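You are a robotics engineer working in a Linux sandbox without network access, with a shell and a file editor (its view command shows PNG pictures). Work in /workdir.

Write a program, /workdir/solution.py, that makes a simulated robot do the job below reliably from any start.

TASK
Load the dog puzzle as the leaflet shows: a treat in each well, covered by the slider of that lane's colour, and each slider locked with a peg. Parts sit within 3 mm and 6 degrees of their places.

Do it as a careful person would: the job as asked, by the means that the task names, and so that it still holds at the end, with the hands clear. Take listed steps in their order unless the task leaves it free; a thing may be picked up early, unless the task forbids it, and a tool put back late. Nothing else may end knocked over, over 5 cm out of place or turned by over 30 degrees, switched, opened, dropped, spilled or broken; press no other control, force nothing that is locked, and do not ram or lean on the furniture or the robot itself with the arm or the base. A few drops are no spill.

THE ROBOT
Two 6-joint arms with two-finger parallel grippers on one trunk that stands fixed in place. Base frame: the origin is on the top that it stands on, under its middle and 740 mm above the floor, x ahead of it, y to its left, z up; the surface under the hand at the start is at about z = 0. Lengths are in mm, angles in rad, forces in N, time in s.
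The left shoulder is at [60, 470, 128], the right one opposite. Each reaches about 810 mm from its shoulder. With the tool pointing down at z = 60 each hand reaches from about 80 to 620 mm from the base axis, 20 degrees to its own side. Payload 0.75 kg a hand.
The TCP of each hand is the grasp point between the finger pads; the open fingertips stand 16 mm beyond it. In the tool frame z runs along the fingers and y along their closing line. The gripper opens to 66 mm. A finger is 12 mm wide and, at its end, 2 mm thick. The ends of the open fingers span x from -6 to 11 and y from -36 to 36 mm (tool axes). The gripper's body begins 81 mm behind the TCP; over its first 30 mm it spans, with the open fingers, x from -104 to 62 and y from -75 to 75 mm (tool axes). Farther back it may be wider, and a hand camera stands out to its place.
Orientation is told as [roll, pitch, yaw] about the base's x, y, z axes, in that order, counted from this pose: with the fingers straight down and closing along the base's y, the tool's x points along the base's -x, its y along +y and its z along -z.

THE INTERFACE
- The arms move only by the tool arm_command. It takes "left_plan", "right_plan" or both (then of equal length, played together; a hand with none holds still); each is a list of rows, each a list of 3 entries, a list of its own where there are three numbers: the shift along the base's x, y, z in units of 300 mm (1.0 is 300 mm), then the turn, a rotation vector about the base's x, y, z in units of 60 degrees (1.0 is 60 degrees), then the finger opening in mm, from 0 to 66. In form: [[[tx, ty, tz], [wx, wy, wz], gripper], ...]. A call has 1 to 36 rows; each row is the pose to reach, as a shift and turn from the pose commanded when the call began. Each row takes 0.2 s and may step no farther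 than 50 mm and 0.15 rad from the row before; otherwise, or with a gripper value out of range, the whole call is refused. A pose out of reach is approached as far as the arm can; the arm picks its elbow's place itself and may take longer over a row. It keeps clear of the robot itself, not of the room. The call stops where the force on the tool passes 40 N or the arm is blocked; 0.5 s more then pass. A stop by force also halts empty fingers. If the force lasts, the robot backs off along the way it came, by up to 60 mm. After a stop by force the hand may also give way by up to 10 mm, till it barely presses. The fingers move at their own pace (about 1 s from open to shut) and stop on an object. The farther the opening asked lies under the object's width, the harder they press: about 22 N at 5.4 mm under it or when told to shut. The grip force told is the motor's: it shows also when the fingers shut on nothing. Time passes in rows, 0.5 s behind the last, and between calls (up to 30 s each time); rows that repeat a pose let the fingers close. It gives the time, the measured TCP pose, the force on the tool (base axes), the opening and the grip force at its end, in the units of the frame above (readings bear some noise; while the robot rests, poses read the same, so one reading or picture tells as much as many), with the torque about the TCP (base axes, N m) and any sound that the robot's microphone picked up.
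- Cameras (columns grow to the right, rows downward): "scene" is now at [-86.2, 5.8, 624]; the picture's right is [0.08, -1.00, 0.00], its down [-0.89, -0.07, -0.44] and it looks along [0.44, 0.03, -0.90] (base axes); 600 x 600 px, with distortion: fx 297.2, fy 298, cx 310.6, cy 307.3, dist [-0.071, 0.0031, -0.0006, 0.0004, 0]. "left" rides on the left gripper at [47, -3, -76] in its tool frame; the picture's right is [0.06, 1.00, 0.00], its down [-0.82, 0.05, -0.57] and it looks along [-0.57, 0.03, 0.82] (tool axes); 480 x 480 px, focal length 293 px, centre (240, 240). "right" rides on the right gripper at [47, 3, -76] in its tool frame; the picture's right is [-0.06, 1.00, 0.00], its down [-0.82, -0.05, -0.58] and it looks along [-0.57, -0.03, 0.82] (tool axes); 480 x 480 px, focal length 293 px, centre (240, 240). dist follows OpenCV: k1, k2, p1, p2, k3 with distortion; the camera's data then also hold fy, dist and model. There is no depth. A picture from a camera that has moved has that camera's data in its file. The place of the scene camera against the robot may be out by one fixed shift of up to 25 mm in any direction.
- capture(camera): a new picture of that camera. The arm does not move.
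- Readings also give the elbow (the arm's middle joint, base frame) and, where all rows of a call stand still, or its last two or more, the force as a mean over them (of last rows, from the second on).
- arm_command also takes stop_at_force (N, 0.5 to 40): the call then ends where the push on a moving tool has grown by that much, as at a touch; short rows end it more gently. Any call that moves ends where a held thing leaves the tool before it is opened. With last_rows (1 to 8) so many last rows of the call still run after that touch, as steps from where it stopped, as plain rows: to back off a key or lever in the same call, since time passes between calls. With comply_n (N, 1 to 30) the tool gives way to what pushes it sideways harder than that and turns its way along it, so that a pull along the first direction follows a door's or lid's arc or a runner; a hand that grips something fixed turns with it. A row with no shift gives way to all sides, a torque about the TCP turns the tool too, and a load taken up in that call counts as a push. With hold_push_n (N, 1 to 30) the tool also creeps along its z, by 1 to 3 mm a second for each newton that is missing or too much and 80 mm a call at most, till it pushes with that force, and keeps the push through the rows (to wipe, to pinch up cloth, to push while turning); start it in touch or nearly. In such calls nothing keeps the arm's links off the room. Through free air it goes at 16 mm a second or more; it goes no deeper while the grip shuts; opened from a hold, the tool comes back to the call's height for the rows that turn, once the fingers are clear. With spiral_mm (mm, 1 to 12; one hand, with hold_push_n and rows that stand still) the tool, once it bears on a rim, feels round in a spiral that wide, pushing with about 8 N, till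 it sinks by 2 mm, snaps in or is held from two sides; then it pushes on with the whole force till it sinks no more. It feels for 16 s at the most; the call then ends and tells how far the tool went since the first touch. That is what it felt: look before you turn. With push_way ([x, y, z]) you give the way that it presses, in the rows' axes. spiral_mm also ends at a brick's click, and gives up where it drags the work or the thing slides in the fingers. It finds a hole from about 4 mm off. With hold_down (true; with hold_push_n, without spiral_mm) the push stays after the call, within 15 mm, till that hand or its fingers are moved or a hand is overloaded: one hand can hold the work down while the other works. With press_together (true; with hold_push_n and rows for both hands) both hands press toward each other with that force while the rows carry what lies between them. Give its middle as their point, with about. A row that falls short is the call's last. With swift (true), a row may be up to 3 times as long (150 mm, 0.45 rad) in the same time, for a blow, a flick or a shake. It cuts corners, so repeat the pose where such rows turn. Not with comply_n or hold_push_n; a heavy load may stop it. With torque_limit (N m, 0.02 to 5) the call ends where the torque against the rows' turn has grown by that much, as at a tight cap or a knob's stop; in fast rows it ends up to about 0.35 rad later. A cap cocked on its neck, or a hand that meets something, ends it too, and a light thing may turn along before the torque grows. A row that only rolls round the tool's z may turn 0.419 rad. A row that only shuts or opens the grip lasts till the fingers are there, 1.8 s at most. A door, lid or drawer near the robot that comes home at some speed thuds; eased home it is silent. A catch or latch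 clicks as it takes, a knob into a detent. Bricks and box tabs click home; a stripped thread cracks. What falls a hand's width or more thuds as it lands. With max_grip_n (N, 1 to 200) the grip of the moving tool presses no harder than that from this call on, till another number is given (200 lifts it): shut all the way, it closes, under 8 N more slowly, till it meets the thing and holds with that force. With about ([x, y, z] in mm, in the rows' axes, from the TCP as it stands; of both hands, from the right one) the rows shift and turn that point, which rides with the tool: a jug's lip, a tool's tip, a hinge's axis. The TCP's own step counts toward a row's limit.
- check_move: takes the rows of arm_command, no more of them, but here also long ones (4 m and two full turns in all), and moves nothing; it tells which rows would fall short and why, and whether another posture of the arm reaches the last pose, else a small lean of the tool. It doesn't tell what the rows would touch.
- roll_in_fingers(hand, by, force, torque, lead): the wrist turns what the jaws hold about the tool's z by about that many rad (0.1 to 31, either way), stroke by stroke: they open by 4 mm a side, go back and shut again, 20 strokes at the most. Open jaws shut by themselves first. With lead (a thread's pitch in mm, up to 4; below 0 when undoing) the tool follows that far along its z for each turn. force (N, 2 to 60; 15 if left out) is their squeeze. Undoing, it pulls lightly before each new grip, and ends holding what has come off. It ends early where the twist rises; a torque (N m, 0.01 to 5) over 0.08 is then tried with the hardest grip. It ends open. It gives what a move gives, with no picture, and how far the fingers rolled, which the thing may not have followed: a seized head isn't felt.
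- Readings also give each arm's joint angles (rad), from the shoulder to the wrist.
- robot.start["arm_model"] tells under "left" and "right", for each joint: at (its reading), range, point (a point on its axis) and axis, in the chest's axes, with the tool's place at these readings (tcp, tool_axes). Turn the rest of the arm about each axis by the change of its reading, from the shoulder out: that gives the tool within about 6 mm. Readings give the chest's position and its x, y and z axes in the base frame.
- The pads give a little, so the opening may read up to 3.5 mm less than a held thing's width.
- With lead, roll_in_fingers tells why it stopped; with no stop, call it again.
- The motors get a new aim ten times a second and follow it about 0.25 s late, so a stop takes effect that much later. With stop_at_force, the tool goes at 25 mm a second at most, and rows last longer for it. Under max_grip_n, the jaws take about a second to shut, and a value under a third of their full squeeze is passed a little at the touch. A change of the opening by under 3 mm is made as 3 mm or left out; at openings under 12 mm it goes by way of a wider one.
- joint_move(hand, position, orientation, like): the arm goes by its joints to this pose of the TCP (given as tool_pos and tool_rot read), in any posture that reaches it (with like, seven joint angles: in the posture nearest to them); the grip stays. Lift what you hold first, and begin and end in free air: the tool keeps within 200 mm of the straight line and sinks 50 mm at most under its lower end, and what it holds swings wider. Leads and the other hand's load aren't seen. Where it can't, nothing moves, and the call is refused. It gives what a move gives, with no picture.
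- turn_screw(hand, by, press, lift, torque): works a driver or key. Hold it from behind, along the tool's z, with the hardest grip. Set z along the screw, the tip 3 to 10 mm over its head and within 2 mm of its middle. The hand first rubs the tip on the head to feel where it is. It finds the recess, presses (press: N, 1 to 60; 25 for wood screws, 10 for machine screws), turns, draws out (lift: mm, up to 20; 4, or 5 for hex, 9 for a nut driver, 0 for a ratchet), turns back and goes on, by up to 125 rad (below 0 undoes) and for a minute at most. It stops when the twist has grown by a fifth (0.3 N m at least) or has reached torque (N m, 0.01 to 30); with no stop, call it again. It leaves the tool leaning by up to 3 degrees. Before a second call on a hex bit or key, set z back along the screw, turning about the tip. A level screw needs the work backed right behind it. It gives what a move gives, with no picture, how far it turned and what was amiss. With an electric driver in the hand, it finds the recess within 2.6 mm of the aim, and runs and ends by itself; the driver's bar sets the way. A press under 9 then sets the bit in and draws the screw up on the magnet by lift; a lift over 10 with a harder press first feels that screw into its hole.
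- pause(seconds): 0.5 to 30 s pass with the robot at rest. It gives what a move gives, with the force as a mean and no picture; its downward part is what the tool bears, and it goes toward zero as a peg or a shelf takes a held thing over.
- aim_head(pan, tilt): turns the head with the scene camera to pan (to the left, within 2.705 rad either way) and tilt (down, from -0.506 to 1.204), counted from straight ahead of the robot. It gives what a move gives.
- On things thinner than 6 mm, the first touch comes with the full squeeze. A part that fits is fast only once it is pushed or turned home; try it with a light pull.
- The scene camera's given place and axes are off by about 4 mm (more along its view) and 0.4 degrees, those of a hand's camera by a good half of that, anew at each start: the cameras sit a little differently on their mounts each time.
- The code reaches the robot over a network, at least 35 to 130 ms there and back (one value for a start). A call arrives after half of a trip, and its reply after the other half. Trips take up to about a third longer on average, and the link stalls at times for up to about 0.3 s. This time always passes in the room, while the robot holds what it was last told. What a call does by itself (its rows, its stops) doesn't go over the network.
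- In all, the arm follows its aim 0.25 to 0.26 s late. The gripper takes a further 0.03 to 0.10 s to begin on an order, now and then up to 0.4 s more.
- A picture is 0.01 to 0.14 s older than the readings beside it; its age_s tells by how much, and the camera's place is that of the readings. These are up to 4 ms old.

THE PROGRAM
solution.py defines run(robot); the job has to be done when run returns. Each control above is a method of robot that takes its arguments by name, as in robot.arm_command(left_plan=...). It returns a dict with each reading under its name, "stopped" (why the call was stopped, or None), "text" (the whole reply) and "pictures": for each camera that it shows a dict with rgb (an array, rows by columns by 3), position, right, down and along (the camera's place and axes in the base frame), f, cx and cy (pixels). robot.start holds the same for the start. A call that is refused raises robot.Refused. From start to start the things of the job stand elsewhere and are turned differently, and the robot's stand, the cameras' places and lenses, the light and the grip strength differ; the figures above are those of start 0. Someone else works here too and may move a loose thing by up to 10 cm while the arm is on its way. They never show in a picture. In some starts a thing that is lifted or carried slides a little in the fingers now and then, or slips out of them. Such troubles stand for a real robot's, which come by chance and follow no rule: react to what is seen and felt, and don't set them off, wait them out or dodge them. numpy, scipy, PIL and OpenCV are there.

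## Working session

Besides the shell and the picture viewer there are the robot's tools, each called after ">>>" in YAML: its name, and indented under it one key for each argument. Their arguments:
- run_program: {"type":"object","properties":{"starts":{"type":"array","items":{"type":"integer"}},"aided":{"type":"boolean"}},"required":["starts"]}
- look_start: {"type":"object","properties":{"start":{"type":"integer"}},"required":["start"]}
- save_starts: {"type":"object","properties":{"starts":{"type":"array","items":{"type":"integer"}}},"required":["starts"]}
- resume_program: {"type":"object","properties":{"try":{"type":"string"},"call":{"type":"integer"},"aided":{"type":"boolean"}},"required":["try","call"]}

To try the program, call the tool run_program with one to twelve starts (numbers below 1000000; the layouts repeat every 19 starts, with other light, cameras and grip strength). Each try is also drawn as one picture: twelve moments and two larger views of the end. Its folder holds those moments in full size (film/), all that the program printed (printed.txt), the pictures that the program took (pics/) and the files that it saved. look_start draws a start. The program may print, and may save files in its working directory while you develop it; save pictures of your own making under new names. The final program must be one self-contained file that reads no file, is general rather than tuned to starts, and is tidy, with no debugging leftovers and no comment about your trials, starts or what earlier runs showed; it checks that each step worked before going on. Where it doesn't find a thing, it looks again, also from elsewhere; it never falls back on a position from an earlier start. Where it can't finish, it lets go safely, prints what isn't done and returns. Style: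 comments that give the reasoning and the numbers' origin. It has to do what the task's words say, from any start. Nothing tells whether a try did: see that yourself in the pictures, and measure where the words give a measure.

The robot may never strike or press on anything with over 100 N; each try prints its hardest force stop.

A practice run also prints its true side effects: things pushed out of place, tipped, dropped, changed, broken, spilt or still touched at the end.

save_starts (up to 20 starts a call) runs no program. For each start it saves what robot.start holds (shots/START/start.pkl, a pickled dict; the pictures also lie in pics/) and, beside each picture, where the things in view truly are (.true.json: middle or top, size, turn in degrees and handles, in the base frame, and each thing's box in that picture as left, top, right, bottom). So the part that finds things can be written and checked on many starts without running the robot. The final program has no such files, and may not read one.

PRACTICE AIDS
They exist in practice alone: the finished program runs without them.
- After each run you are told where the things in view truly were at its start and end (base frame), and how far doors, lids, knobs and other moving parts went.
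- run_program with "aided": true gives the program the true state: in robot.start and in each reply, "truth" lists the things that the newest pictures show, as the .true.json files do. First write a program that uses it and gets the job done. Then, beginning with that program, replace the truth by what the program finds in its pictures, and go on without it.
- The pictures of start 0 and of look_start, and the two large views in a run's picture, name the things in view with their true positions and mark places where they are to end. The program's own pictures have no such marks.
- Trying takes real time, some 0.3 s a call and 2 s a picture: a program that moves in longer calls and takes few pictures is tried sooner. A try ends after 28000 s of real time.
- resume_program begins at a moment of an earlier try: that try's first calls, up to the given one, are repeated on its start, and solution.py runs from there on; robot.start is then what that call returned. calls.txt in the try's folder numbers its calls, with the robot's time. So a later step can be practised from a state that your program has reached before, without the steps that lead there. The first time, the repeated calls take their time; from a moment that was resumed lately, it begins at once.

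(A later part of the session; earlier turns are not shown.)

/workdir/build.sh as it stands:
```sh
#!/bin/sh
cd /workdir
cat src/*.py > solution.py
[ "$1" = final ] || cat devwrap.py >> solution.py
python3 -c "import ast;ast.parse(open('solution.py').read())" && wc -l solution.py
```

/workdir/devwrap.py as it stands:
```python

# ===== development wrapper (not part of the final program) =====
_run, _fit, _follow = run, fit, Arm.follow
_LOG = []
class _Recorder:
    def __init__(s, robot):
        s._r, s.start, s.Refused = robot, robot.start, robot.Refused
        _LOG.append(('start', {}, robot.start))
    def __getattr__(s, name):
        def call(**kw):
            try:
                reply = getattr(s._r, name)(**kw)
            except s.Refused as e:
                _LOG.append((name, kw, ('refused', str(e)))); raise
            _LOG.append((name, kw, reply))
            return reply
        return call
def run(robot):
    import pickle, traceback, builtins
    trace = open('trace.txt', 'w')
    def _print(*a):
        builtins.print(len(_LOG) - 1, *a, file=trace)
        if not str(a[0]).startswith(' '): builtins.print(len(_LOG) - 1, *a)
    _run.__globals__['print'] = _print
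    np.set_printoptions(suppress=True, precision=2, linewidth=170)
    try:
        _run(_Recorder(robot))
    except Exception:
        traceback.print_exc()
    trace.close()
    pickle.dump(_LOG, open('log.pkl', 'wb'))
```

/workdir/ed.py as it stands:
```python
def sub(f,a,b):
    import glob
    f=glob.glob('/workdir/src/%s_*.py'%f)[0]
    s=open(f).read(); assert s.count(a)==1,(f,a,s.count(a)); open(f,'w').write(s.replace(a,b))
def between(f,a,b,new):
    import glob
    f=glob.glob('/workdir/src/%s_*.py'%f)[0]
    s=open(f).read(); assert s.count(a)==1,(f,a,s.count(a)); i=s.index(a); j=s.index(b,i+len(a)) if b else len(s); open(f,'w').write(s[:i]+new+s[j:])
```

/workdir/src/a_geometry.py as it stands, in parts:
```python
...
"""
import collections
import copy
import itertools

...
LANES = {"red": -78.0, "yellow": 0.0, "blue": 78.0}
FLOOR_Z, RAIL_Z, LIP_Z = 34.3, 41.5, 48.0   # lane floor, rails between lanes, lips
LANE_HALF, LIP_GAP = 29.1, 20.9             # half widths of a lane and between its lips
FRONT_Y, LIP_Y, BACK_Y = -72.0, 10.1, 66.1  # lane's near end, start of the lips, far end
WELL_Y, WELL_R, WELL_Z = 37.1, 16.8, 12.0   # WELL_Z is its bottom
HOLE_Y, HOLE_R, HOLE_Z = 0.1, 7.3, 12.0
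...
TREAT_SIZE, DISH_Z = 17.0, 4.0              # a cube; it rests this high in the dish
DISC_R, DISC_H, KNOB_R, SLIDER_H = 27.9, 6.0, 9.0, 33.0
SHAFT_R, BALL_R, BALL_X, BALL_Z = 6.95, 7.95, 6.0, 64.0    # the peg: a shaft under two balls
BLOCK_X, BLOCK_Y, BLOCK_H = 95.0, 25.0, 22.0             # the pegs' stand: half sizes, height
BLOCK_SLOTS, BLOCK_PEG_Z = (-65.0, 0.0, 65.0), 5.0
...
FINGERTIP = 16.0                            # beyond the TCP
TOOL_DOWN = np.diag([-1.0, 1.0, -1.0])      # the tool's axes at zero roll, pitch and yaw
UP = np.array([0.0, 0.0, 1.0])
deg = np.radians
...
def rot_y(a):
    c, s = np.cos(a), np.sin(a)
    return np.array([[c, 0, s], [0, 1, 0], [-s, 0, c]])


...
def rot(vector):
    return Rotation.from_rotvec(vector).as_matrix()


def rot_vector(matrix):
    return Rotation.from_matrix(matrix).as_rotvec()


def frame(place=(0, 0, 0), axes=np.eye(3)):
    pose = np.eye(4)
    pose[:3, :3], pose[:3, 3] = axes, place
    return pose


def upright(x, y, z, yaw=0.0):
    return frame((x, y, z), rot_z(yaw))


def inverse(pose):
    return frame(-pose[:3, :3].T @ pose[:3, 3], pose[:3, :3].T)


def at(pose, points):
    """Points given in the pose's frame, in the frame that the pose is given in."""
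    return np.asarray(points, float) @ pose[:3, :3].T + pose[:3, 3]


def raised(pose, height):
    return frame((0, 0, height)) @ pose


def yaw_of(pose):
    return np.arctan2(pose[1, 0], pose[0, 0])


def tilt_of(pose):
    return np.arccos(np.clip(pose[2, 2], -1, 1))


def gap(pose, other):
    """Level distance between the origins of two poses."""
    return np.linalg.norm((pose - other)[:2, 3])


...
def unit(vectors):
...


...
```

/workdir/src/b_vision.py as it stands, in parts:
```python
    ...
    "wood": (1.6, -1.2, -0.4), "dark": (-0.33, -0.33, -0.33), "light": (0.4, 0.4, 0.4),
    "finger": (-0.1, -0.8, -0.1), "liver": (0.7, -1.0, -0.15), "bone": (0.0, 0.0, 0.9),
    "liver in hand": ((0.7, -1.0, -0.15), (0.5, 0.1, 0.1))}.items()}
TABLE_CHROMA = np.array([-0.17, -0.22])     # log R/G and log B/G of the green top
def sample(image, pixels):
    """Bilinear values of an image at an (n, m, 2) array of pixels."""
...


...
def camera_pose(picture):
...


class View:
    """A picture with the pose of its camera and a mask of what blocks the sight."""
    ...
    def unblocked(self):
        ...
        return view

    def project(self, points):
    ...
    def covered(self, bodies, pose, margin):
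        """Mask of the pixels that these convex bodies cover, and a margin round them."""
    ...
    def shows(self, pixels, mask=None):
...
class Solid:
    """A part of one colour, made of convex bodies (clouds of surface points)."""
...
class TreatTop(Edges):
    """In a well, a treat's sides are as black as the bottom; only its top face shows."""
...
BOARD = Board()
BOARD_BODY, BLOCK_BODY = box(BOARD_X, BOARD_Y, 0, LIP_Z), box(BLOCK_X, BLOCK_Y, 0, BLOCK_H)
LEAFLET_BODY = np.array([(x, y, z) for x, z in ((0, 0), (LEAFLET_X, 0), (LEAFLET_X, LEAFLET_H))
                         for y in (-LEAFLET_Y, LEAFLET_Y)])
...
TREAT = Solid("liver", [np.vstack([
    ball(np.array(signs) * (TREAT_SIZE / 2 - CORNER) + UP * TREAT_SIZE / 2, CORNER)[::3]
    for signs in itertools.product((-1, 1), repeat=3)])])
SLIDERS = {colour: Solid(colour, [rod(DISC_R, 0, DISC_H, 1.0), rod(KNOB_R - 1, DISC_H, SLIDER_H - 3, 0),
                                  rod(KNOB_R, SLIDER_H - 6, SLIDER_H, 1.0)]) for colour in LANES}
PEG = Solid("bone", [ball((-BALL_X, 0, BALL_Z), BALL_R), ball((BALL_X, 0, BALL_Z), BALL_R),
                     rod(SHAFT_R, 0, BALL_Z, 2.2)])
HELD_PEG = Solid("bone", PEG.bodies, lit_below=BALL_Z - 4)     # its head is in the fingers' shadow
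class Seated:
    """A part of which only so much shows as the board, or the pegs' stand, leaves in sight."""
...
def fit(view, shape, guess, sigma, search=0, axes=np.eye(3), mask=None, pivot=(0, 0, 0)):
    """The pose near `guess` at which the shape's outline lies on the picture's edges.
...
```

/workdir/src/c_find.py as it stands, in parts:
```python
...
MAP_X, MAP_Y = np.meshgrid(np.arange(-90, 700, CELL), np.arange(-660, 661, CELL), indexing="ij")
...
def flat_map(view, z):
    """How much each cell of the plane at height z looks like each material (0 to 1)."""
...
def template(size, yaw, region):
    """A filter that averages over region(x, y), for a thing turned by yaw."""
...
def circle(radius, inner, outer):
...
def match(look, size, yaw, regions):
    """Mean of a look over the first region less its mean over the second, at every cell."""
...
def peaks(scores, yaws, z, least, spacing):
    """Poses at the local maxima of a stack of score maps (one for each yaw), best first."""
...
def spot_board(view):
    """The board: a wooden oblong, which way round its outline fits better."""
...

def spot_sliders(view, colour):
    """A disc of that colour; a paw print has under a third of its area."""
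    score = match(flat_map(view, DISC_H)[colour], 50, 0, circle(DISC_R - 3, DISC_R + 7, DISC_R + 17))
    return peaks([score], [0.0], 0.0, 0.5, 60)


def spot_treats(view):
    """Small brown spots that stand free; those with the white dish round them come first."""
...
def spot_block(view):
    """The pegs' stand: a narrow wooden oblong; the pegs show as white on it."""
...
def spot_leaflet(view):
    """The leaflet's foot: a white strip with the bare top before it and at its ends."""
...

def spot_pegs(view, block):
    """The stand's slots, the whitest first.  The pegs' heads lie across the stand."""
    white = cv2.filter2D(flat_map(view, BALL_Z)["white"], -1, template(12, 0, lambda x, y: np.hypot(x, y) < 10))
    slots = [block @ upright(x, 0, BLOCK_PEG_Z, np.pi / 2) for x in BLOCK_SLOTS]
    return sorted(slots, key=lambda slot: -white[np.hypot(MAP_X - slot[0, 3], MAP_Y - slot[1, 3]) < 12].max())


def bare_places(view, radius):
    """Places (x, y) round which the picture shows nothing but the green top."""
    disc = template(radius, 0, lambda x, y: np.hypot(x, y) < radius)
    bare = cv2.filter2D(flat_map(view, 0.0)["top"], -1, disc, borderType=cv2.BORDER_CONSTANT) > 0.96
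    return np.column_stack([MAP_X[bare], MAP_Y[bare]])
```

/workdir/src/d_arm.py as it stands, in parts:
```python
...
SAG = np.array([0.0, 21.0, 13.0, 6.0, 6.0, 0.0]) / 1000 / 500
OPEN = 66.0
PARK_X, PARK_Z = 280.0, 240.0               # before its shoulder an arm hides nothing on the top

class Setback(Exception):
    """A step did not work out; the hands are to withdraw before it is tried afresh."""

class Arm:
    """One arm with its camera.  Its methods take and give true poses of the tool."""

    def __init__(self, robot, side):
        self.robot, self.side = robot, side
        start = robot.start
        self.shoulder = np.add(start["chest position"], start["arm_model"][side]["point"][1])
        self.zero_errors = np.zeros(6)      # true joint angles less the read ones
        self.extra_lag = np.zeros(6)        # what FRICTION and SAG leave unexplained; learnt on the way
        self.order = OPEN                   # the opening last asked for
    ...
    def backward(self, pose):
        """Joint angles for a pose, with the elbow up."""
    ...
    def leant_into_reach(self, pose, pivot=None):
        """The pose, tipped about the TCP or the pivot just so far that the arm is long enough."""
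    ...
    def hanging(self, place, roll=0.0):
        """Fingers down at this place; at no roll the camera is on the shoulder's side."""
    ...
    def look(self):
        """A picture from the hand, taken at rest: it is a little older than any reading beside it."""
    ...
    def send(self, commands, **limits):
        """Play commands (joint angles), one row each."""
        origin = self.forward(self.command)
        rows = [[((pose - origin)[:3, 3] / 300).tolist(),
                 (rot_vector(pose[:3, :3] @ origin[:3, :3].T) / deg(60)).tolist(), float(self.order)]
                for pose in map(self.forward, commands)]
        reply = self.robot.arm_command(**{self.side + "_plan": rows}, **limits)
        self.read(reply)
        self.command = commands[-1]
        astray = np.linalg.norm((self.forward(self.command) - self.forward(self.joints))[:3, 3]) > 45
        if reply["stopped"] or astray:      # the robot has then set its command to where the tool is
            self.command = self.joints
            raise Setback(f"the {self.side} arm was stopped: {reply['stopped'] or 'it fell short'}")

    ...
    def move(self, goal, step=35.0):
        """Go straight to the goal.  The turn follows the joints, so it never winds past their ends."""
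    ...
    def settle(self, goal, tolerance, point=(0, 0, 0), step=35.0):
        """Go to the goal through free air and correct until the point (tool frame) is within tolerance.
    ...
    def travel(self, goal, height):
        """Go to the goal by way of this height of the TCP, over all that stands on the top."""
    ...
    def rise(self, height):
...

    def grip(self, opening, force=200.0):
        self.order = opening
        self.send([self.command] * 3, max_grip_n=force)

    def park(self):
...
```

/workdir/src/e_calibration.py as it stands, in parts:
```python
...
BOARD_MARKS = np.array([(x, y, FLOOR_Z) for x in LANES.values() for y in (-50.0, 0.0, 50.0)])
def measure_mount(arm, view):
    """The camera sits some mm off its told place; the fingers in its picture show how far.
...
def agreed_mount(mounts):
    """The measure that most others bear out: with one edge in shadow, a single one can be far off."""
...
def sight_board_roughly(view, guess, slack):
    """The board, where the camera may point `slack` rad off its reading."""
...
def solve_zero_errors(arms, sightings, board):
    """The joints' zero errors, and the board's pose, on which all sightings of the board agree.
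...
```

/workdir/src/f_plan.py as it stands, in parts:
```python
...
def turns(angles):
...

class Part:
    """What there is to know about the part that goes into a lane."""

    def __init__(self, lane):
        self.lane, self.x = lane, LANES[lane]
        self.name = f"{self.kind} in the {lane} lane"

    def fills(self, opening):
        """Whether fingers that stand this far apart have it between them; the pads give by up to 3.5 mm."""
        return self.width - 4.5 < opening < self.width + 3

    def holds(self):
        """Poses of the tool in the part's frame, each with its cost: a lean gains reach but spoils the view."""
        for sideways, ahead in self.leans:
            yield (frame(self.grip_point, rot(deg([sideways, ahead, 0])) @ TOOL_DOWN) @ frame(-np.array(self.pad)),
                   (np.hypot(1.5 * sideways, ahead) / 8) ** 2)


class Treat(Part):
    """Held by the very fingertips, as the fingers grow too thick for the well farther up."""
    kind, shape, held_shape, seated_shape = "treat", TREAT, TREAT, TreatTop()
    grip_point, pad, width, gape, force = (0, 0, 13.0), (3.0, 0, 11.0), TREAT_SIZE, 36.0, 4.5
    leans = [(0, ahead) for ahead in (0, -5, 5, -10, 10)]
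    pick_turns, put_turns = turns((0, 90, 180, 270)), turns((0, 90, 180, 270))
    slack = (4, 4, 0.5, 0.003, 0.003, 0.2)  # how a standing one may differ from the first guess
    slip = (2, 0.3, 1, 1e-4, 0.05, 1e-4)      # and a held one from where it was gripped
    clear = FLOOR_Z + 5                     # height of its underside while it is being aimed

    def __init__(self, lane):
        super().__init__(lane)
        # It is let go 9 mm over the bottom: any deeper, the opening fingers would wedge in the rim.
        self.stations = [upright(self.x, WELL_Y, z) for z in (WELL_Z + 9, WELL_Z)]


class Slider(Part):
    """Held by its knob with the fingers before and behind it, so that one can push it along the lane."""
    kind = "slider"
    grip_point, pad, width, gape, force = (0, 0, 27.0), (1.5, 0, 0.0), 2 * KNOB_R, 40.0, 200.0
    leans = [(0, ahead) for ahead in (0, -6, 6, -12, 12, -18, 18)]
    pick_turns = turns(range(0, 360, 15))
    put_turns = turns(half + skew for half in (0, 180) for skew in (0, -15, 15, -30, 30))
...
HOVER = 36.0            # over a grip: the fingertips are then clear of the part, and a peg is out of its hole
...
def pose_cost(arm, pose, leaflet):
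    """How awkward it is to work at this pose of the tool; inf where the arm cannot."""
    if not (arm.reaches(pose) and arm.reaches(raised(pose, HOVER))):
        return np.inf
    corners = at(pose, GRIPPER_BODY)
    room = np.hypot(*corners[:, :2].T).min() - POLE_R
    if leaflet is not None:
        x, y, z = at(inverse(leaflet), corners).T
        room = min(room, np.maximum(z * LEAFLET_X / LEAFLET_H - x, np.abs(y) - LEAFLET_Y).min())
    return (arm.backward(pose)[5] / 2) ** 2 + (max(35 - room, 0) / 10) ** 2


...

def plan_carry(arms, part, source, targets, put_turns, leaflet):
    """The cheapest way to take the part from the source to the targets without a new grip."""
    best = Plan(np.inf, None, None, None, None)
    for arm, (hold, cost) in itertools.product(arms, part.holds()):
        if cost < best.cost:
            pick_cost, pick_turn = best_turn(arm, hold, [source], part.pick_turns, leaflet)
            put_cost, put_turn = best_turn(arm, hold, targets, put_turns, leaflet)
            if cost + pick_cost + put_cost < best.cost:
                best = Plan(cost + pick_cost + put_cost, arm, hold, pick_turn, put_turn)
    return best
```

```bash
cd /workdir && cp -r src src_013 && cat > e4.py <<'E'
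from ed import *
sub('b','''"liver": (0.7, -1.0, -0.15), "bone": (0.0, 0.0, 0.9),
    "liver in hand": ((0.7, -1.0, -0.15), (0.5, 0.1, 0.1))}.items()}''','''"liver": (0.7, -1.0, -0.15), "bone": ((-0.3, 0, 1.1), (1.5, -1.2, 0)),
    "any": ((0.4, 0.4, 0.4), (-0.33, -0.33, -0.33))}.items()}''')
sub('b','''SLIDERS = {''','''TREAT_ON_WOOD = Solid("any", TREAT.bodies)  # brown on brown, it differs only in brightness
SLIDERS = {''')
sub('c','''def spot_sliders(view, colour):
    """A disc of that colour; a paw print has under a third of its area."""
    score = match(flat_map(view, DISC_H)[colour], 50, 0, circle(DISC_R - 3, DISC_R + 7, DISC_R + 17))
    return peaks([score], [0.0], 0.0, 0.5, 60)
''','''def spot_sliders(view, colour, z):
    """A disc of that colour that lies at height z; a paw print has under a third of its area."""
    score = match(flat_map(view, z + DISC_H)[colour], 50, 0, circle(DISC_R - 3, DISC_R + 7, DISC_R + 17))
    return peaks([score], [0.0], z, 0.5, 60)
''')
between('c','def spot_pegs(view, block):','def bare_places','''def spot_pegs(view, holes):
    """The poses that a peg would have in these holes, the whitest first."""
    def whiteness(hole):
        white = flat_map(view, hole[2, 3] + BALL_Z)["white"]
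        white = cv2.filter2D(white, -1, template(12, 0, lambda x, y: np.hypot(x, y) < 10))
        return white[np.hypot(MAP_X - hole[0, 3], MAP_Y - hole[1, 3]) < 12].max(initial=0)
    return sorted(holes, key=whiteness, reverse=True)


def spot_on_board(view, board, empty_view, empty_board):
    """Where the board looks otherwise than it did when empty; both views are from the head."""
    places = np.dstack([MAP_X, MAP_Y, np.full_like(MAP_X, RAIL_Z)])
    local = at(inverse(board), places)
    change = sample(view.log, view.project(places)) - sample(empty_view.log, empty_view.project(at(empty_board, local)))
    on_board = BOARD.height(local) > WELL_Z
    change = np.abs(change - np.median(change[on_board], axis=0)).max(axis=2) * on_board
    score = cv2.filter2D(change.astype(np.float32), -1, template(12, 0, lambda x, y: np.hypot(x, y) < 9))
    return peaks([score], [0.0], FLOOR_Z, 0.12, 25)


''')
sub('d','''        reply = self.robot.arm_command(**{self.side + "_plan": rows}, **limits)
''','''        try:
            reply = self.robot.arm_command(**{self.side + "_plan": rows}, **limits)
        except self.robot.Refused as refusal:
            raise Setback(f"a move of the {self.side} arm was refused: {refusal}") from refusal
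''')
between('f','class Part:','HOVER = ','''class Part:
    """What there is to know about the part that goes into a lane.

    grip_point (its own frame) is held at pad (tool frame), with this force, by fingers that
    come `gape` apart and stand `width` apart on it.  pick_turns and put_turns are the ways
    in which it may be taken and be brought to its stations (board frame), the last of which
    is its place.  `clear` is the height of its underside while it is aimed at the first.
    Sigmas for fit(): slack for a standing part, slip for a held one, and play for one in
    its place, where it is looked for at each of the offsets `strays`.
    """

    def __init__(self, lane):
        self.lane, self.x = lane, LANES[lane]
        self.name = f"{self.kind} for the {lane} lane"

    def fills(self, opening):
        """Whether fingers that stand this far apart have it between them; the pads give by up to 3.5 mm."""
        return self.width - 4.5 < opening < self.width + 3

    def holds(self):
        """Poses of the tool in the part's frame, each with its cost: a lean gains reach but spoils the view."""
        for sideways, ahead in self.leans:
            yield (frame(self.grip_point, rot(deg([sideways, ahead, 0])) @ TOOL_DOWN) @ frame(-np.array(self.pad)),
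                   (np.hypot(1.5 * sideways, ahead) / 8) ** 2)

    def error(self, pose):
        """Distance and angle between a pose (board frame) and the part's place."""
        error = inverse(self.stations[-1]) @ pose
        return np.linalg.norm(error[:3, 3]), np.linalg.norm(rot_vector(error[:3, :3]))


class Treat(Part):
    """Held by the very fingertips, as the fingers grow too thick for the well farther up."""
    kind, shape, held_shape, seated_shape = "treat", TREAT, TREAT_ON_WOOD, TreatTop()
    grip_point, pad, width, gape = (0, 0, 13.0), (3.0, 0, 11.0), TREAT_SIZE, 36.0
    force, clear = 4.5, FLOOR_Z + 5         # soft food dents from 7 N on
    leans = [(0, ahead) for ahead in (0, -5, 5, -10, 10)]
    pick_turns = put_turns = turns((0, 90, 180, 270))
    slack = play = (4, 4, 0.5, 0.003, 0.003, 0.2)
    slip = (2, 0.3, 1, 1e-4, 0.05, 1e-4)
    strays = turns((0, 30, -30))

    def __init__(self, lane):
        super().__init__(lane)
        # It is let go 8 mm over the bottom: much deeper, the opening fingers would wedge in the rim.
        self.stations = [upright(self.x, WELL_Y, z) for z in (WELL_Z + 8, WELL_Z)]


class Slider(Part):
    """Held by its knob with the fingers before and behind it, so that one can push it along the lane.

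    The lane leaves 1.2 mm a side, about what the arm can hit.  So the disc goes in tipped and
    ASIDE toward its high edge, which passes over the rail; that triples the room for error.
    """
    kind, TIP, ASIDE = "slider", deg(12), 2.5
    grip_point, pad, width, gape = (0, 0, 27.0), (1.5, 0, 0.0), 2 * KNOB_R, 40.0
    force, clear = FULL_GRIP, RAIL_Z + 11
    leans = [(0, ahead) for ahead in (0, -6, 6, -12, 12, -18, 18)]
    pick_turns = turns(range(0, 360, 15))
    push_turns = turns(half + skew for half in (0, 180) for skew in (0, -15, 15, -30, 30))
    put_turns = [tipped @ turn for tipped, turn in itertools.product(
        (frame((-ASIDE, 0, 0), rot_y(TIP)), frame((ASIDE, 0, 0), rot_y(-TIP))), push_turns)]
    slack, play = (4, 4, 0.5, 0.003, 0.003, 1e-4), (1.5, 4, 0.5, 0.003, 0.003, 1e-4)
    slip = (2, 2, 2, 0.03, 0.03, 1e-4)
    strays = [upright(0, -back, 0) for back in range(0, 85, 6)]

    def __init__(self, lane):
        super().__init__(lane)
        self.shape = self.held_shape = self.seated_shape = SLIDERS[lane]
        # It goes in midway between the lane's near end and the lips, so low that its low edge
        # just meets the floor, and is home at the far end.
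        self.stations = [upright(self.x, (FRONT_Y + LIP_Y) / 2 + 3, FLOOR_Z + DISC_R * np.sin(self.TIP)),
                         upright(self.x, BACK_Y - DISC_R, FLOOR_Z)]


class Peg(Part):
    """Held across both balls of its head, which fixes its turn."""
    kind, shape, held_shape, seated_shape = "peg", PEG, HELD_PEG, PEG
    grip_point, pad, width, gape = (0, 0, BALL_Z), (1.5, 0, 4.0), 2 * BALL_R, 34.0
    force, clear = FULL_GRIP, FLOOR_Z + 4
    leans = list(itertools.product((0, -4, 4, -8, 8), (0, -5, 5, -10, 10, -15, 15)))
    pick_turns = put_turns = turns((0, 180))
    slack, play = (4, 4, 0.5, 0.02, 0.02, 0.1), (0.7, 0.7, 3, 0.01, 0.01, 0.15)
    slip = (1, 0.3, 1, 0.01, 0.03, 1e-4)
    strays = turns((0, 30, -30, 60, -60, 90)) + [upright(0, 0, up) for up in (8, 16)]

    def __init__(self, lane):
        super().__init__(lane)
        self.stations = [upright(self.x, HOLE_Y, HOLE_Z)]


''')
sub('f','''    return (arm.backward(pose)[5] / 2) ** 2 + (max(35 - room, 0) / 10) ** 2
''','''    lean = np.pi - tilt_of(pose)
    return (arm.backward(pose)[5] / 2) ** 2 + (max(35 - room, 0) / 10) ** 2 + (lean / deg(40)) ** 2
''')
sub('d','''OPEN = 66.0
''','''OPEN, FULL_GRIP = 66.0, 200.0
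''')
sub('d','force=200.0','force=FULL_GRIP')
E
python3 e4.py; cat > src/g_job.py <<'E'
# --------------------------------------------------------------------------
# The job
# --------------------------------------------------------------------------
TRAVEL_Z = 95.0         # for the lowest point of hand and load: the pegs stand 84 high
AWKWARD = 2.2           # a plan that costs more is weighed against a hand-over
ATTEMPTS = 6            # for each part; a hand-over takes two
NEAR_ENOUGH = (2.5, deg(5))                 # the task's 3 mm and 6 degrees, less the error of measuring
HEAD_AIMS = ((0.0, 1.1), (0.45, 1.0), (-0.45, 1.0))         # pan and tilt; the first shows the whole work place
LOOKOUTS = ((380, 110), (130, 130), (130, 380), (380, 380))  # x and |y| for a search with the hands
UNDER_LIPS = LIP_Y - np.sqrt(DISC_R ** 2 - LIP_GAP ** 2)     # y from which on the lips hold a slider down


class Load:
    """A part in a hand: where it was taken from, and its pose in the tool frame."""

    def __init__(self, arm, part, source, held):
        self.arm, self.part, self.source, self.held = arm, part, source, held


class Job:
    def __init__(self, robot):
        self.robot = robot
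        self.arms = [Arm(robot, side) for side in ("left", "right")]
        self.head_aim = None
        self.scene_shift = np.zeros(3)      # true place of the scene camera less the told one
        self.board = self.leaflet = self.block = None
        self.empty = None                   # a view of the empty board, and the board's pose in it
        self.loaded = []                    # the parts that are in their places
        self.astray = set()                 # kinds of which a part was let go or lost, and not seen in its place
        self.resting = None                 # where the part in work was last put down
        self.load = None

    # ---- looking

    def survey(self, head_aim=HEAD_AIMS[0]):
        """A picture from the head, with the arms out of the way; brings the big things up to date."""
        for arm in self.arms:
            arm.park()
        if head_aim != self.head_aim:
            self.robot.aim_head(pan=head_aim[0], tilt=head_aim[1])
            self.head_aim = head_aim
        picture = self.robot.capture(camera="scene")["pictures"]["scene"]
        view = View(picture, frame(self.scene_shift) @ camera_pose(picture))
        for board in spot_board(view):      # the hands measure it better, unless it has been moved
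            if self.board is None or np.abs(at(board, BOARD_MARKS) - at(self.board, BOARD_MARKS)).max() > 6:
                self.board = board
        self.leaflet = next(iter(spot_leaflet(view)), self.leaflet)
        self.block = next(iter(spot_block(self.table_part(view, with_block=True))), self.block)
        return view

    def table_part(self, view, with_block=False):
        """The view without the big things, whose colours could pass for a part's."""
        view = copy.copy(view)
        for body, pose in ((BOARD_BODY, self.board), (LEAFLET_BODY, self.leaflet),
                           (BLOCK_BODY, None if with_block else self.block)):
            if pose is not None:
                view.blocked = view.blocked | view.covered([body], pose, 2)
        return view

    def look_from(self, arm, point, roll, distance):
        """A picture from the hand, with this point a little off its middle, clear of the fingers."""
        goal = arm.hanging(point, roll)
        goal[:3, 3] = point - goal[:3, :3] @ at(arm.mount, (0, -0.1 * distance, distance))
        arm.travel(arm.leant_into_reach(goal, point), 130)
        return arm.look()

    def other_views(self):
        """For what the usual view misses: the head turned aside, then the hands, which see behind things."""
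        for head_aim in HEAD_AIMS[1:]:
            yield self.survey(head_aim)
        for arm, (x, y) in itertools.product(self.arms, LOOKOUTS):
            self.make_way_for(arm)
            yield self.look_from(arm, np.array([x, np.copysign(y, arm.shoulder[1]), 0]), 0, 330)

    def make_way_for(self, arm):
        for other in set(self.arms) - {arm}:
            other.park()

    def calibrate(self):
        """Find the board, and from four views of it with each hand, that arm's errors."""
        self.board = None
        for head_aim in HEAD_AIMS:
            if self.board is None:
                self.survey(head_aim)
        if self.board is None:
            raise Setback("the board is not in sight")
        seen_from_head, board, sightings = self.board, self.board, []
        for arm in self.arms:
            arm.zero_errors, mounts = np.zeros(6), []
            for roll, distance in ((0, 260), (0.9, 220), (-0.9, 220), (0, 190)):
                view = self.look_from(arm, np.r_[board[:2, 3], FLOOR_Z], roll, distance)
                seen = inverse(view.pose) @ sight_board_roughly(view, board, 0.03 if mounts else 0.1)
                mounts.append(measure_mount(arm, view))
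                arm.mount = agreed_mount(mounts)
                sightings.append((arm, arm.joints, seen))
                errors, board, misfit = solve_zero_errors(self.arms, sightings, seen_from_head)
                for each in self.arms:
                    each.zero_errors = errors[each]
            arm.park()
            print(' calibration', arm.side, 'misfit %.2f' % misfit)
            if misfit > 1.2:                # four times what good views leave
                raise Setback("the views of the board disagree")
        self.board = board
        self.scene_shift = self.scene_shift + (board - seen_from_head)[:3, 3]
        self.empty = self.survey(), self.board

    def sight_board(self, view, others, search):
        """The board as this view shows it, so that what is measured in the same view relates to it exactly."""
        mask = np.zeros_like(view.blocked)
        for part, pose in [(part, self.board @ part.stations[-1]) for part in self.loaded] + others:
            mask |= view.covered(part.shape.bodies, pose, 3)
        eye = at(inverse(self.board), view.pose[:3, 3])
        board, share = fit(view, BOARD, self.board, (4, 4, 1, 0.005, 0.005, 0.02), search, mask=mask,
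                           pivot=(*eye[:2], FLOOR_Z))
        if share < 0.45:
            raise Setback("the board is not where it was")
        self.board = upright(*board[:2, 3], 0, yaw_of(board))
        return board

    def ground(self, pose):
        """Height of the board's top under a pose; 0 beside the board."""
        return float(BOARD.height(at(inverse(self.board), pose[:3, 3])))

    def sight_part(self, view, part, guess, search, spins=(0,)):
        """The exact pose of a part that stands near the guess, and the share of its outline that shows."""
        shape, slack, sunk_to = part.shape, np.array(part.slack), 0.0
        if isinstance(part, Peg):
            sunk_to = 0.0 if self.ground(guess) else BLOCK_H + 2
        elif self.ground(guess):            # it has fallen there, and may lie tipped on a rail
            shape, slack = part.held_shape, slack + (0, 0, 3, 0.08, 0.08, 0)
        return max((fit(view, Seated(shape, self.board, sunk_to), guess @ spin, slack, search, pivot=part.grip_point)
                    for spin in turns(spins)), key=lambda found: found[1])

    def sight_load(self, view):
        """Measure the held part anew.  A slide is believed only on good evidence, as shadows have edges too."""
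        load, arm, part = self.load, self.load.arm, self.load.part
        if not part.fills(arm.opening):
            raise Setback(f"the {part.kind} is no longer between the fingers")
        view = view.unblocked() if isinstance(part, Peg) else view      # the fingers hide nothing of a peg
        for freedom, search, least in ((0.3, 0, 0.6), (1.0, 14, 0.75), (4.0, 30, 0.75)):
            pose, share = fit(view, part.held_shape, arm.pose @ load.held, freedom * np.array(part.slip), search,
                              arm.pose[:3, :3], pivot=part.grip_point)
            seen = inverse(arm.pose) @ pose
            print('   held', part.kind, '%.2f %.2f' % (share, freedom), at(seen, part.grip_point) - at(load.held, part.grip_point), np.degrees(rot_vector(seen[:3, :3] @ load.held[:3, :3].T)))
            if share > least:
                load.held = inverse(arm.pose) @ pose
                return

    def sight_seated(self, arm, part):
        """The pose (board frame) of a part at or near its place; None if there is none."""
        view = arm.look()
        board = self.sight_board(view, [], 12)
        pose, share = max((fit(view, Seated(part.seated_shape, board), board @ part.stations[-1] @ stray, part.play,
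                               8, board[:3, :3], pivot=part.grip_point) for stray in part.strays),
                          key=lambda found: found[1])
        seen = inverse(board) @ pose
        print('   check', part.kind, 'in the', part.lane, 'lane share %.2f' % share, (seen - part.stations[-1])[:3, 3], np.degrees(rot_vector(seen[:3, :3])))
        return inverse(self.sight_board(view, [(part, pose)], 0)) @ pose if share > 0.5 else None

    # ---- fetching

    def free_holes(self, but=None):
        taken = [part.lane for part in self.loaded if isinstance(part, Peg)] + [but]
        return [self.board @ Peg(lane).stations[0] for lane in LANES if lane not in taken]

    def spot(self, part, view):
        """Rough poses at which the view may show a loose part of this kind, the likeliest first."""
        if isinstance(part, Peg):           # in their stand the pegs' heads lie across it
            slots = [self.block @ upright(x, 0, BLOCK_PEG_Z, np.pi / 2) for x in BLOCK_SLOTS if self.block is not None]
            return spot_pegs(view, slots + self.free_holes())[:2]
        if isinstance(part, Slider):
            return (spot_sliders(self.table_part(view), part.lane, 0.0)
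                    + list(filter(self.ground, spot_sliders(view, part.lane, FLOOR_Z))))
        return spot_treats(self.table_part(view))

    def guesses(self, part, view):
        if self.resting is not None:
            yield self.resting
        yield from self.spot(part, view)
        if isinstance(part, Treat):         # on the wood, a treat shows only as a change
            for guess in spot_on_board(view, self.board, *self.empty):
                yield raised(guess, max(self.ground(guess) - FLOOR_Z, 0))
        for view in self.other_views():
            yield from self.spot(part, view)

    def hover(self, part, pose, options):
        """Bring the hand that reaches it best over a part at this pose.  Gives its plan."""
        plan = plan_carry(self.arms, part, pose, options, [pose], options, self.leaflet)
        if plan.arm is not None:
            self.make_way_for(plan.arm)
            plan.arm.order = part.gape
            over = pose @ plan.pick_turn @ plan.hold
            plan.arm.travel(raised(over, max(TRAVEL_Z + FINGERTIP - over[2, 3], 45)), TRAVEL_Z + FINGERTIP)
        return plan

    def locate(self, part, view):
        """The exact pose of a loose part, measured from above; a guess counts only if that bears it out."""
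        misses = []
        for guess in self.guesses(part, view):
            if all(gap(guess, miss) > 8 for miss in misses):
                arm = self.hover(part, guess, part.pick_turns).arm
                if arm is not None:
                    spins = (0, 30, 60) if isinstance(part, Treat) else (0,)
                    pose, share = self.sight_part(arm.look(), part, guess, 26, spins)
                    print('   close', part.kind, 'share %.2f' % share, guess[:3, 3], pose[:3, 3])
                    if share > 0.6:
                        return pose
                misses.append(guess)
        raise Missing(f"no {part.kind} stands upright within sight and reach")

    def resting_place(self, part, view):
        """A place that both arms reach, for one to leave the part there for the other."""
        if isinstance(part, Peg):
            places = self.free_holes(but=part.lane)
        else:
            places = [upright(x, y, 0) for x, y in bare_places(view, DISC_R + 20) if np.hypot(x, y) > 150]
        return min(places, default=None,
                   key=lambda place: max(np.linalg.norm(place[:3, 3] - arm.shoulder) for arm in self.arms))

    def plan(self, part, source, rest):
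        """The part's next leg: to its place if that can be done well, else to the resting place, which is given too."""
        stations = [self.board @ station for station in part.stations]
        direct = plan_carry(self.arms, part, source, part.pick_turns, stations, part.put_turns, self.leaflet)
        if direct.cost > AWKWARD and rest is not None and gap(source, rest) > 30:
            first = plan_carry(self.arms, part, source, part.pick_turns, [rest], part.pick_turns, self.leaflet)
            second = plan_carry(self.arms, part, rest, part.pick_turns, stations, part.put_turns, self.leaflet)
            if first.cost + second.cost + 1 < direct.cost:
                return first, rest
        if direct.arm is None:
            raise Setback(f"no arm can bring the {part.kind} to its place")
        return direct, None

    def pick(self, part, source, plan):
        """Grip the part and lift it clear."""
        arm, hold, source = plan.arm, plan.hold, source @ plan.pick_turn
        self.make_way_for(arm)
        arm.order = part.gape
        arm.travel(raised(source @ hold, HOVER), TRAVEL_Z + FINGERTIP)
        for _ in range(2):                  # the second look is with the fingers round it, often in their shadow
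            pose, share = self.sight_part(arm.look(), part, source, 8)
            if share < 0.3:
                raise Setback(f"the {part.kind} is no longer there")
            source = pose if share > 0.7 else source
            arm.settle(source @ hold, 1.0, step=12)
        arm.grip(0, part.force)
        if not part.fills(arm.opening):
            raise Setback(f"the fingers closed to {arm.opening} mm on the {part.kind}")
        held = inverse(arm.pose) @ source
        if not isinstance(part, Slider):    # the fingers have turned it square to themselves
            axes = held[:3, :3]
            side = np.argmax(np.abs(axes[1]))
            twist = rot(np.cross(axes[:, side] * np.sign(axes[1, side]), (0, 1, 0)))
            held = frame(at(held, part.grip_point), twist @ axes) @ frame(-np.array(part.grip_point))
        held[1, 3] -= at(held, part.grip_point)[1]          # and centred it
        self.load, self.resting = Load(arm, part, source, held), None
        arm.move(raised(arm.pose, HOVER), step=6)
        self.sight_load(arm.look())

    # ---- placing

    def aim(self, station):
        """Bring the load just over a station (board frame).  Gives the station's pose as last seen."""
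        load, arm, part, board = self.load, self.load.arm, self.load.part, self.board
        for z in (TRAVEL_Z - 20, part.clear):
            goal = raised(board @ station, z - station[2, 3]) @ inverse(load.held)
            if z > part.clear:
                arm.travel(goal, TRAVEL_Z + load.held[2, 3])
            else:
                arm.settle(goal, 1.0, load.held[:3, 3], step=12)
            view = arm.look()
            self.sight_load(view)
            board = self.sight_board(view, [(part, arm.pose @ load.held)], 16 if z > part.clear else 4)
        return board @ station

    def lower(self, seat, drop):
        """Let the load down from this high over its seat; True if it went in rather than bearing on a rim.

        The force readings drown in friction, but the soft arm shows a touch by staying
        behind its goal.  In free air it stays up to 4 mm behind; short steps keep the push light.
        """
        arm, part, held = self.load.arm, self.load.part, self.load.held
        arm.settle(raised(seat, drop) @ inverse(held), 0.7, held[:3, 3], step=6)
        for height in np.linspace(drop, 0, int(np.ceil(drop / 7)) + 1)[1:]:
            goal = raised(seat, height) @ inverse(held)
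            arm.move(goal, step=2)
            if arm.pose[2, 3] - goal[2, 3] > 3:
                arm.move(goal, step=2)      # mere friction gives way to a second order
            print('   lower', part.kind, 'short %.1f' % (arm.pose[2, 3] - goal[2, 3]), 'tip', at(inverse(seat) @ arm.pose, held[:3, 3]))
            if arm.pose[2, 3] - goal[2, 3] > 4.5:
                return False
        return True

    def place(self, station):
        """Set the load into a station (board frame), and give that pose.  A miss is tried again a little aside."""
        for x, y in ((0, 0), (0, 0), (1.3, 0), (-1.3, 0), (0, 1.3), (0, -1.3)):
            seat = self.aim(frame((x, y, 0)) @ station)
            if self.lower(seat, self.load.part.clear - 1.5 - station[2, 3]):
                return seat
        raise Setback(f"the {self.load.part.kind} would not go in")

    def let_go(self, spare):
        load, self.load = self.load, None
        load.arm.grip(load.part.width + spare)

    def set_down(self, pose):
        """Leave the load standing at this pose, to be fetched again.  Let go 3 mm over it, nothing is pressed."""
        arm, part, held = self.load.arm, self.load.part, self.load.held
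        if isinstance(part, Peg) and self.ground(pose):
            self.place(inverse(self.board) @ pose)
        else:
            arm.travel(raised(pose, 30) @ inverse(held), TRAVEL_Z + held[2, 3])
            self.lower(raised(pose, 3), 19)
        self.let_go(12)
        self.resting = pose
        arm.rise(HOVER + 10)

    def slide_home(self, arm, part):
        """Push the slider to its lane's end with the rear one of the open fingers that stand round its knob.

        Free of the grip, the disc lies flat and follows the lane.  It is pushed in stages, lest
        a disc that catches on a lip take the board along.
        """
        lead, expected = 2.0, np.inf        # the arm gives by about 2 mm under the push
        for _ in range(7):
            pose = self.sight_seated(arm, part)
            if pose is None:
                raise Setback("the slider does not lie flat in its lane")
            short = (part.stations[-1] - pose)[1, 3]
            if short > expected + 6:
                raise Setback("the slider has caught in its lane")
            along, axes = self.board[:3, 1], arm.pose[:3, :3]
            across = axes[:, 1] * np.sign(axes[:, 1] @ along)
            if short < 1.0:
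                arm.move(frame(2 * UP - 4 * across) @ arm.pose, step=4)
                return
            stage = min(short, 28.0) if pose[1, 3] < UNDER_LIPS else short
            expected = short - stage
            lead += 1.5 * (expected == 0)
            # Held 5 mm higher than for gripping, the fingertips pass over the disc and the lips.
            knob = at(self.board @ pose, part.grip_point) + 5 * UP + (stage + lead) * along
            arm.move(frame(knob + across * (arm.opening / 2 - KNOB_R) - axes @ part.pad, axes), step=6)
        raise Setback("the slider does not reach its lane's end")

    def deliver(self, turn):
        """Put the load into its place, turned this way, and lift the hand clear."""
        load, arm, part = self.load, self.load.arm, self.load.part
        seat = self.place(part.stations[0] @ turn)
        self.astray.add(part.kind)
        if isinstance(part, Treat):         # the well does not centre it: it stays where it is let go
            arm.settle(seat @ inverse(load.held), 0.6, load.held[:3, 3], step=4)
            self.let_go(2.5)
        elif isinstance(part, Slider):      # with its low edge at the rail, the high one drops in clear of the other
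            arm.move(frame((part.ASIDE + 2) * unit(seat[:3, 2] * (1, 1, 0))) @ seat @ inverse(load.held), step=2)
            self.let_go(10)
            arm.rise(2)
            self.slide_home(arm, part)
        else:
            self.let_go(12)
        arm.rise(HOVER + 10)

    # ---- the whole

    def accept(self, arm, part):
        """Look from above whether the part is in its place; if it is only near, note it as resting there."""
        pose = self.sight_seated(arm, part)
        if pose is None:
            return False
        distance, angle = part.error(pose)
        if isinstance(part, Slider):        # the rails hold it to 1.2 mm, closer than can be measured across them
            distance = abs((part.stations[-1] - pose)[1, 3])
        if distance > NEAR_ENOUGH[0] or angle > NEAR_ENOUGH[1]:
            if not isinstance(part, Treat):
                self.resting = self.board @ pose
                return False
            print(f"The {part.name} lies {distance:.1f} mm and {np.degrees(angle):.0f} degrees off its place; "
                  "the fingers cannot reach it down there.")
        self.loaded.append(part)
        return True

    def inspect(self, part):
        """Whether the part is in its place after all, or for a slider, can be pushed there."""
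        home = self.board @ part.stations[-1]
        plan = self.hover(part, home, part.push_turns if isinstance(part, Slider) else part.pick_turns)
        if plan.arm is None:
            raise Setback(f"no arm reaches the place of the {part.kind}")
        self.resting, resting = None, self.resting
        if self.accept(plan.arm, part):
            return True
        if isinstance(part, Slider) and self.resting is not None:
            if at(inverse(self.board), self.resting[:3, 3])[1] > UNDER_LIPS + 2:
                around, self.resting = raised(self.resting, 5) @ plan.pick_turn @ plan.hold, None
                plan.arm.order = part.width + 10
                plan.arm.travel(around, TRAVEL_Z + FINGERTIP)
                self.slide_home(plan.arm, part)
                plan.arm.rise(HOVER + 10)
                return self.accept(plan.arm, part)
        self.resting = resting if self.resting is None else self.resting
        return False

    def work_on(self, part):
        """Take the part one leg on its way: to its place, or to where the other arm can take over."""
        view = self.survey()
        if part.kind in self.astray and self.inspect(part):
            return
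        source = self.locate(part, view)
        plan, rest = self.plan(part, source, self.resting_place(part, view))
        print(' ' + part.name, plan.arm.side, 'cost %.1f' % plan.cost, source[:3, 3], 'rest', None if rest is None else rest[:3, 3])
        self.pick(part, source, plan)
        if rest is not None:
            self.set_down(rest @ plan.put_turn)
            return
        astray = set(self.astray)
        self.deliver(plan.put_turn)
        if not self.accept(plan.arm, part):
            raise Setback(f"the {part.kind} is not in its place")
        self.astray = astray

    def empty_hands(self):
        """After a setback: a load goes back to where it was taken from, and anything else is let go."""
        for _ in range(2):
            with contextlib.suppress(Setback):
                if self.load is not None:
                    self.load.arm.grip(0, self.load.part.force)     # fingers that have lost it now shut
                    if self.load.part.fills(self.load.arm.opening):
                        self.set_down(self.load.source)
        if self.load is not None:
            self.astray.add(self.load.part.kind)
            self.load = None
        for arm in self.arms:
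            if arm.order == 0:
                with contextlib.suppress(Setback):
                    arm.grip(min(arm.opening + 8, OPEN))

    def persist(self, name, step, done):
        """Repeat a step till it is done.  A thing that two whole searches have missed is given up."""
        searches = 0
        for _ in range(ATTEMPTS):
            if done() or searches == 2:
                break
            try:
                step()
            except Setback as setback:
                print(f"{name}: {setback}")
                searches += isinstance(setback, Missing)
                self.empty_hands()
        return done()

    def fill(self, part):
        self.resting = None
        self.persist(part.name, lambda: self.work_on(part), lambda: part in self.loaded)

    def run(self):
        lanes = {lane: [kind(lane) for kind in (Treat, Slider, Peg)] for lane in LANES}
        if self.persist("calibration", self.calibrate, lambda: self.empty is not None):
            # The lane farthest from the left arm comes first, which keeps a near hole free for a hand-over.
            order = sorted(LANES, key=lambda lane: at(self.board, (LANES[lane], 0, 0))[1])
            for step, lane in itertools.product(range(3), order):
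                if all(part in self.loaded for part in lanes[lane][:step]):
                    self.fill(lanes[lane][step])
            # A peg that still stands in its hole also bears out that its slider is home.
            self.astray.add(Peg.kind)
            for part in [part for part in self.loaded if isinstance(part, Peg)][:-1]:
                self.loaded.remove(part)
                self.fill(part)
        for arm in self.arms:
            with contextlib.suppress(Setback):
                arm.park()
        undone = [part.name for parts in lanes.values() for part in parts if part not in self.loaded]
        print("Not in place: " + ", ".join(undone) if undone else "The puzzle is loaded.")


def run(robot):
    Job(robot).run()
E
cat > e5.py <<'E'
from ed import *
sub('a','import collections\n','import collections\nimport contextlib\n')
sub('d','''class Arm:
''','''class Missing(Setback):
    """A search from all sides has not found a part."""


class Arm:
''')
sub('f','def plan_carry(arms, part, source, targets, put_turns, leaflet):','def plan_carry(arms, part, source, pick_turns, targets, put_turns, leaflet):')
sub('f','[source], part.pick_turns, leaflet)','[source], pick_turns, leaflet)')
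E
python3 e5.py; ./build.sh
```

```text
1505 solution.py
```

>>> run_program:
  starts: [10010,8008,3003]
  aided: true

```text
start 10010: the program ran to its end; ended at 596 s after 514 calls; force stops 0; side effects: none; picture: runs/017_start10010/film.png
truly, at the start (base frame, mm): dog puzzle board middle [264.0, -1.0, 24.0], turned 149.0 degrees; liver treat middle [179.0, 338.0, 13.0], turned -88.0 degrees; red slider middle [405.0, -342.0, 17.0], turned -145.0 degrees; bone peg middle [394.0, 416.0, 41.0], turned -35.0 degrees; liver treat middle [196.0, 280.0, 13.0], turned -68.0 degrees; yellow slider middle [468.0, -153.0, 17.0], turned 170.0 degrees; bone peg middle [356.0, 362.0, 41.0], turned -35.0 degrees; liver treat middle [214.0, 223.0, 13.0], turned -48.0 degrees; blue slider middle [315.0, -237.0, 17.0], turned -113.0 degrees; bone peg middle [319.0, 309.0, 41.0], turned -35.0 degrees; leaflet middle [594.0, 125.0, 133.0], turned -98.0 degrees; treat dish middle [196.0, 280.0, 5.0], turned -73.0 degrees; peg block middle [356.0, 362.0, 11.0], turned -125.0 degrees
truly, at the end (base frame, mm): dog puzzle board middle [264.0, -1.0, 24.0], turned 149.0 degrees; red slider middle [311.0, -74.0, 51.0], turned -125.0 degrees; bone peg middle [264.0, -1.0, 48.0], turned -31.0 degrees; yellow slider middle [243.0, -33.0, 51.0], turned -151.0 degrees; bone peg middle [196.0, 40.0, 48.0], turned -32.0 degrees; blue slider middle [176.0, 8.0, 51.0], turned -85.0 degrees; bone peg middle [331.0, -41.0, 48.0], turned -31.0 degrees; peg block middle [357.0, 362.0, 11.0], turned -125.0 degrees; treat dish middle [196.0, 280.0, 5.0], turned -73.0 degrees; potted coleus middle [650.0, -469.0, 136.0], turned -90.0 degrees
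200 The treat for the blue lane lies 0.4 mm and 7 degrees off its place; the fingers cannot reach it down there.
210 slider for the red lane: the slider is no longer there
514 The puzzle is loaded.

start 8008: the program ran to its end; ended at 546 s after 471 calls; force stops 0; side effects: none; picture: runs/017_start8008/film.png
truly, at the start (base frame, mm): dog puzzle board middle [218.0, 27.0, 24.0], turned -29.0 degrees; liver treat middle [276.0, 428.0, 13.0], turned -102.0 degrees; red slider middle [408.0, -326.0, 17.0], turned -149.0 degrees; bone peg middle [420.0, 406.0, 41.0], turned -20.0 degrees; liver treat middle [278.0, 368.0, 13.0], turned -82.0 degrees; yellow slider middle [417.0, -228.0, 17.0], turned 131.0 degrees; bone peg middle [397.0, 345.0, 41.0], turned -20.0 degrees; liver treat middle [281.0, 308.0, 13.0], turned -62.0 degrees; blue slider middle [183.0, -210.0, 17.0], turned -66.0 degrees; bone peg middle [374.0, 284.0, 41.0], turned -20.0 degrees; leaflet middle [596.0, 92.0, 133.0], turned -91.0 degrees; peg block middle [397.0, 345.0, 11.0], turned -110.0 degrees; treat dish middle [278.0, 368.0, 5.0], turned -87.0 degrees
truly, at the end (base frame, mm): dog puzzle board middle [218.0, 27.0, 24.0], turned -29.0 degrees; red slider middle [169.0, 97.0, 51.0], turned -81.0 degrees; bone peg middle [219.0, 27.0, 48.0], turned -29.0 degrees; yellow slider middle [237.0, 60.0, 51.0], turned 171.0 degrees; bone peg middle [286.0, -10.0, 48.0], turned -29.0 degrees; blue slider middle [306.0, 22.0, 51.0], turned -47.0 degrees; bone peg middle [150.0, 64.0, 48.0], turned -28.0 degrees; treat dish middle [278.0, 368.0, 5.0], turned -87.0 degrees; peg block middle [396.0, 346.0, 11.0], turned -110.0 degrees; potted coleus middle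 [650.0, -469.0, 136.0], turned -90.0 degrees
179 treat for the red lane: the treat is not in its place
185 The treat for the red lane lies 2.0 mm and 7 degrees off its place; the fingers cannot reach it down there.
471 The puzzle is loaded.

start 3003: the program ran to its end; ended at 505 s after 449 calls; force stops 0; side effects: none; picture: runs/017_start3003/film.png
truly, at the start (base frame, mm): dog puzzle board middle [225.0, -24.0, 24.0], turned -2.0 degrees; liver treat middle [150.0, 236.0, 13.0], turned -76.0 degrees; red slider middle [348.0, -407.0, 17.0], turned -78.0 degrees; bone peg middle [353.0, 244.0, 41.0], turned -14.0 degrees; liver treat middle [178.0, 183.0, 13.0], turned -56.0 degrees; yellow slider middle [310.0, -179.0, 17.0], turned -23.0 degrees; bone peg middle [337.0, 180.0, 41.0], turned -14.0 degrees; liver treat middle [207.0, 131.0, 13.0], turned -36.0 degrees; blue slider middle [306.0, -300.0, 17.0], turned 60.0 degrees; bone peg middle [322.0, 117.0, 41.0], turned -14.0 degrees; peg block middle [337.0, 180.0, 11.0], turned -104.0 degrees; leaflet middle [594.0, -10.0, 133.0], turned -97.0 degrees; treat dish middle [178.0, 183.0, 5.0], turned -61.0 degrees
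truly, at the end (base frame, mm): dog puzzle board middle [225.0, -24.0, 24.0], turned -2.0 degrees; red slider middle [147.0, 17.0, 51.0], turned -24.0 degrees; bone peg middle [303.0, -27.0, 48.0], turned -2.0 degrees; yellow slider middle [225.0, 14.0, 51.0], turned -5.0 degrees; bone peg middle [225.0, -25.0, 48.0], turned -2.0 degrees; blue slider middle [303.0, 11.0, 51.0], turned 97.0 degrees; bone peg middle [146.0, -21.0, 48.0], turned -2.0 degrees; peg block middle [337.0, 182.0, 11.0], turned -104.0 degrees; treat dish middle [178.0, 183.0, 5.0], turned -61.0 degrees; potted coleus middle [650.0, -569.0, 136.0], turned -90.0 degrees
449 The puzzle is loaded.
```

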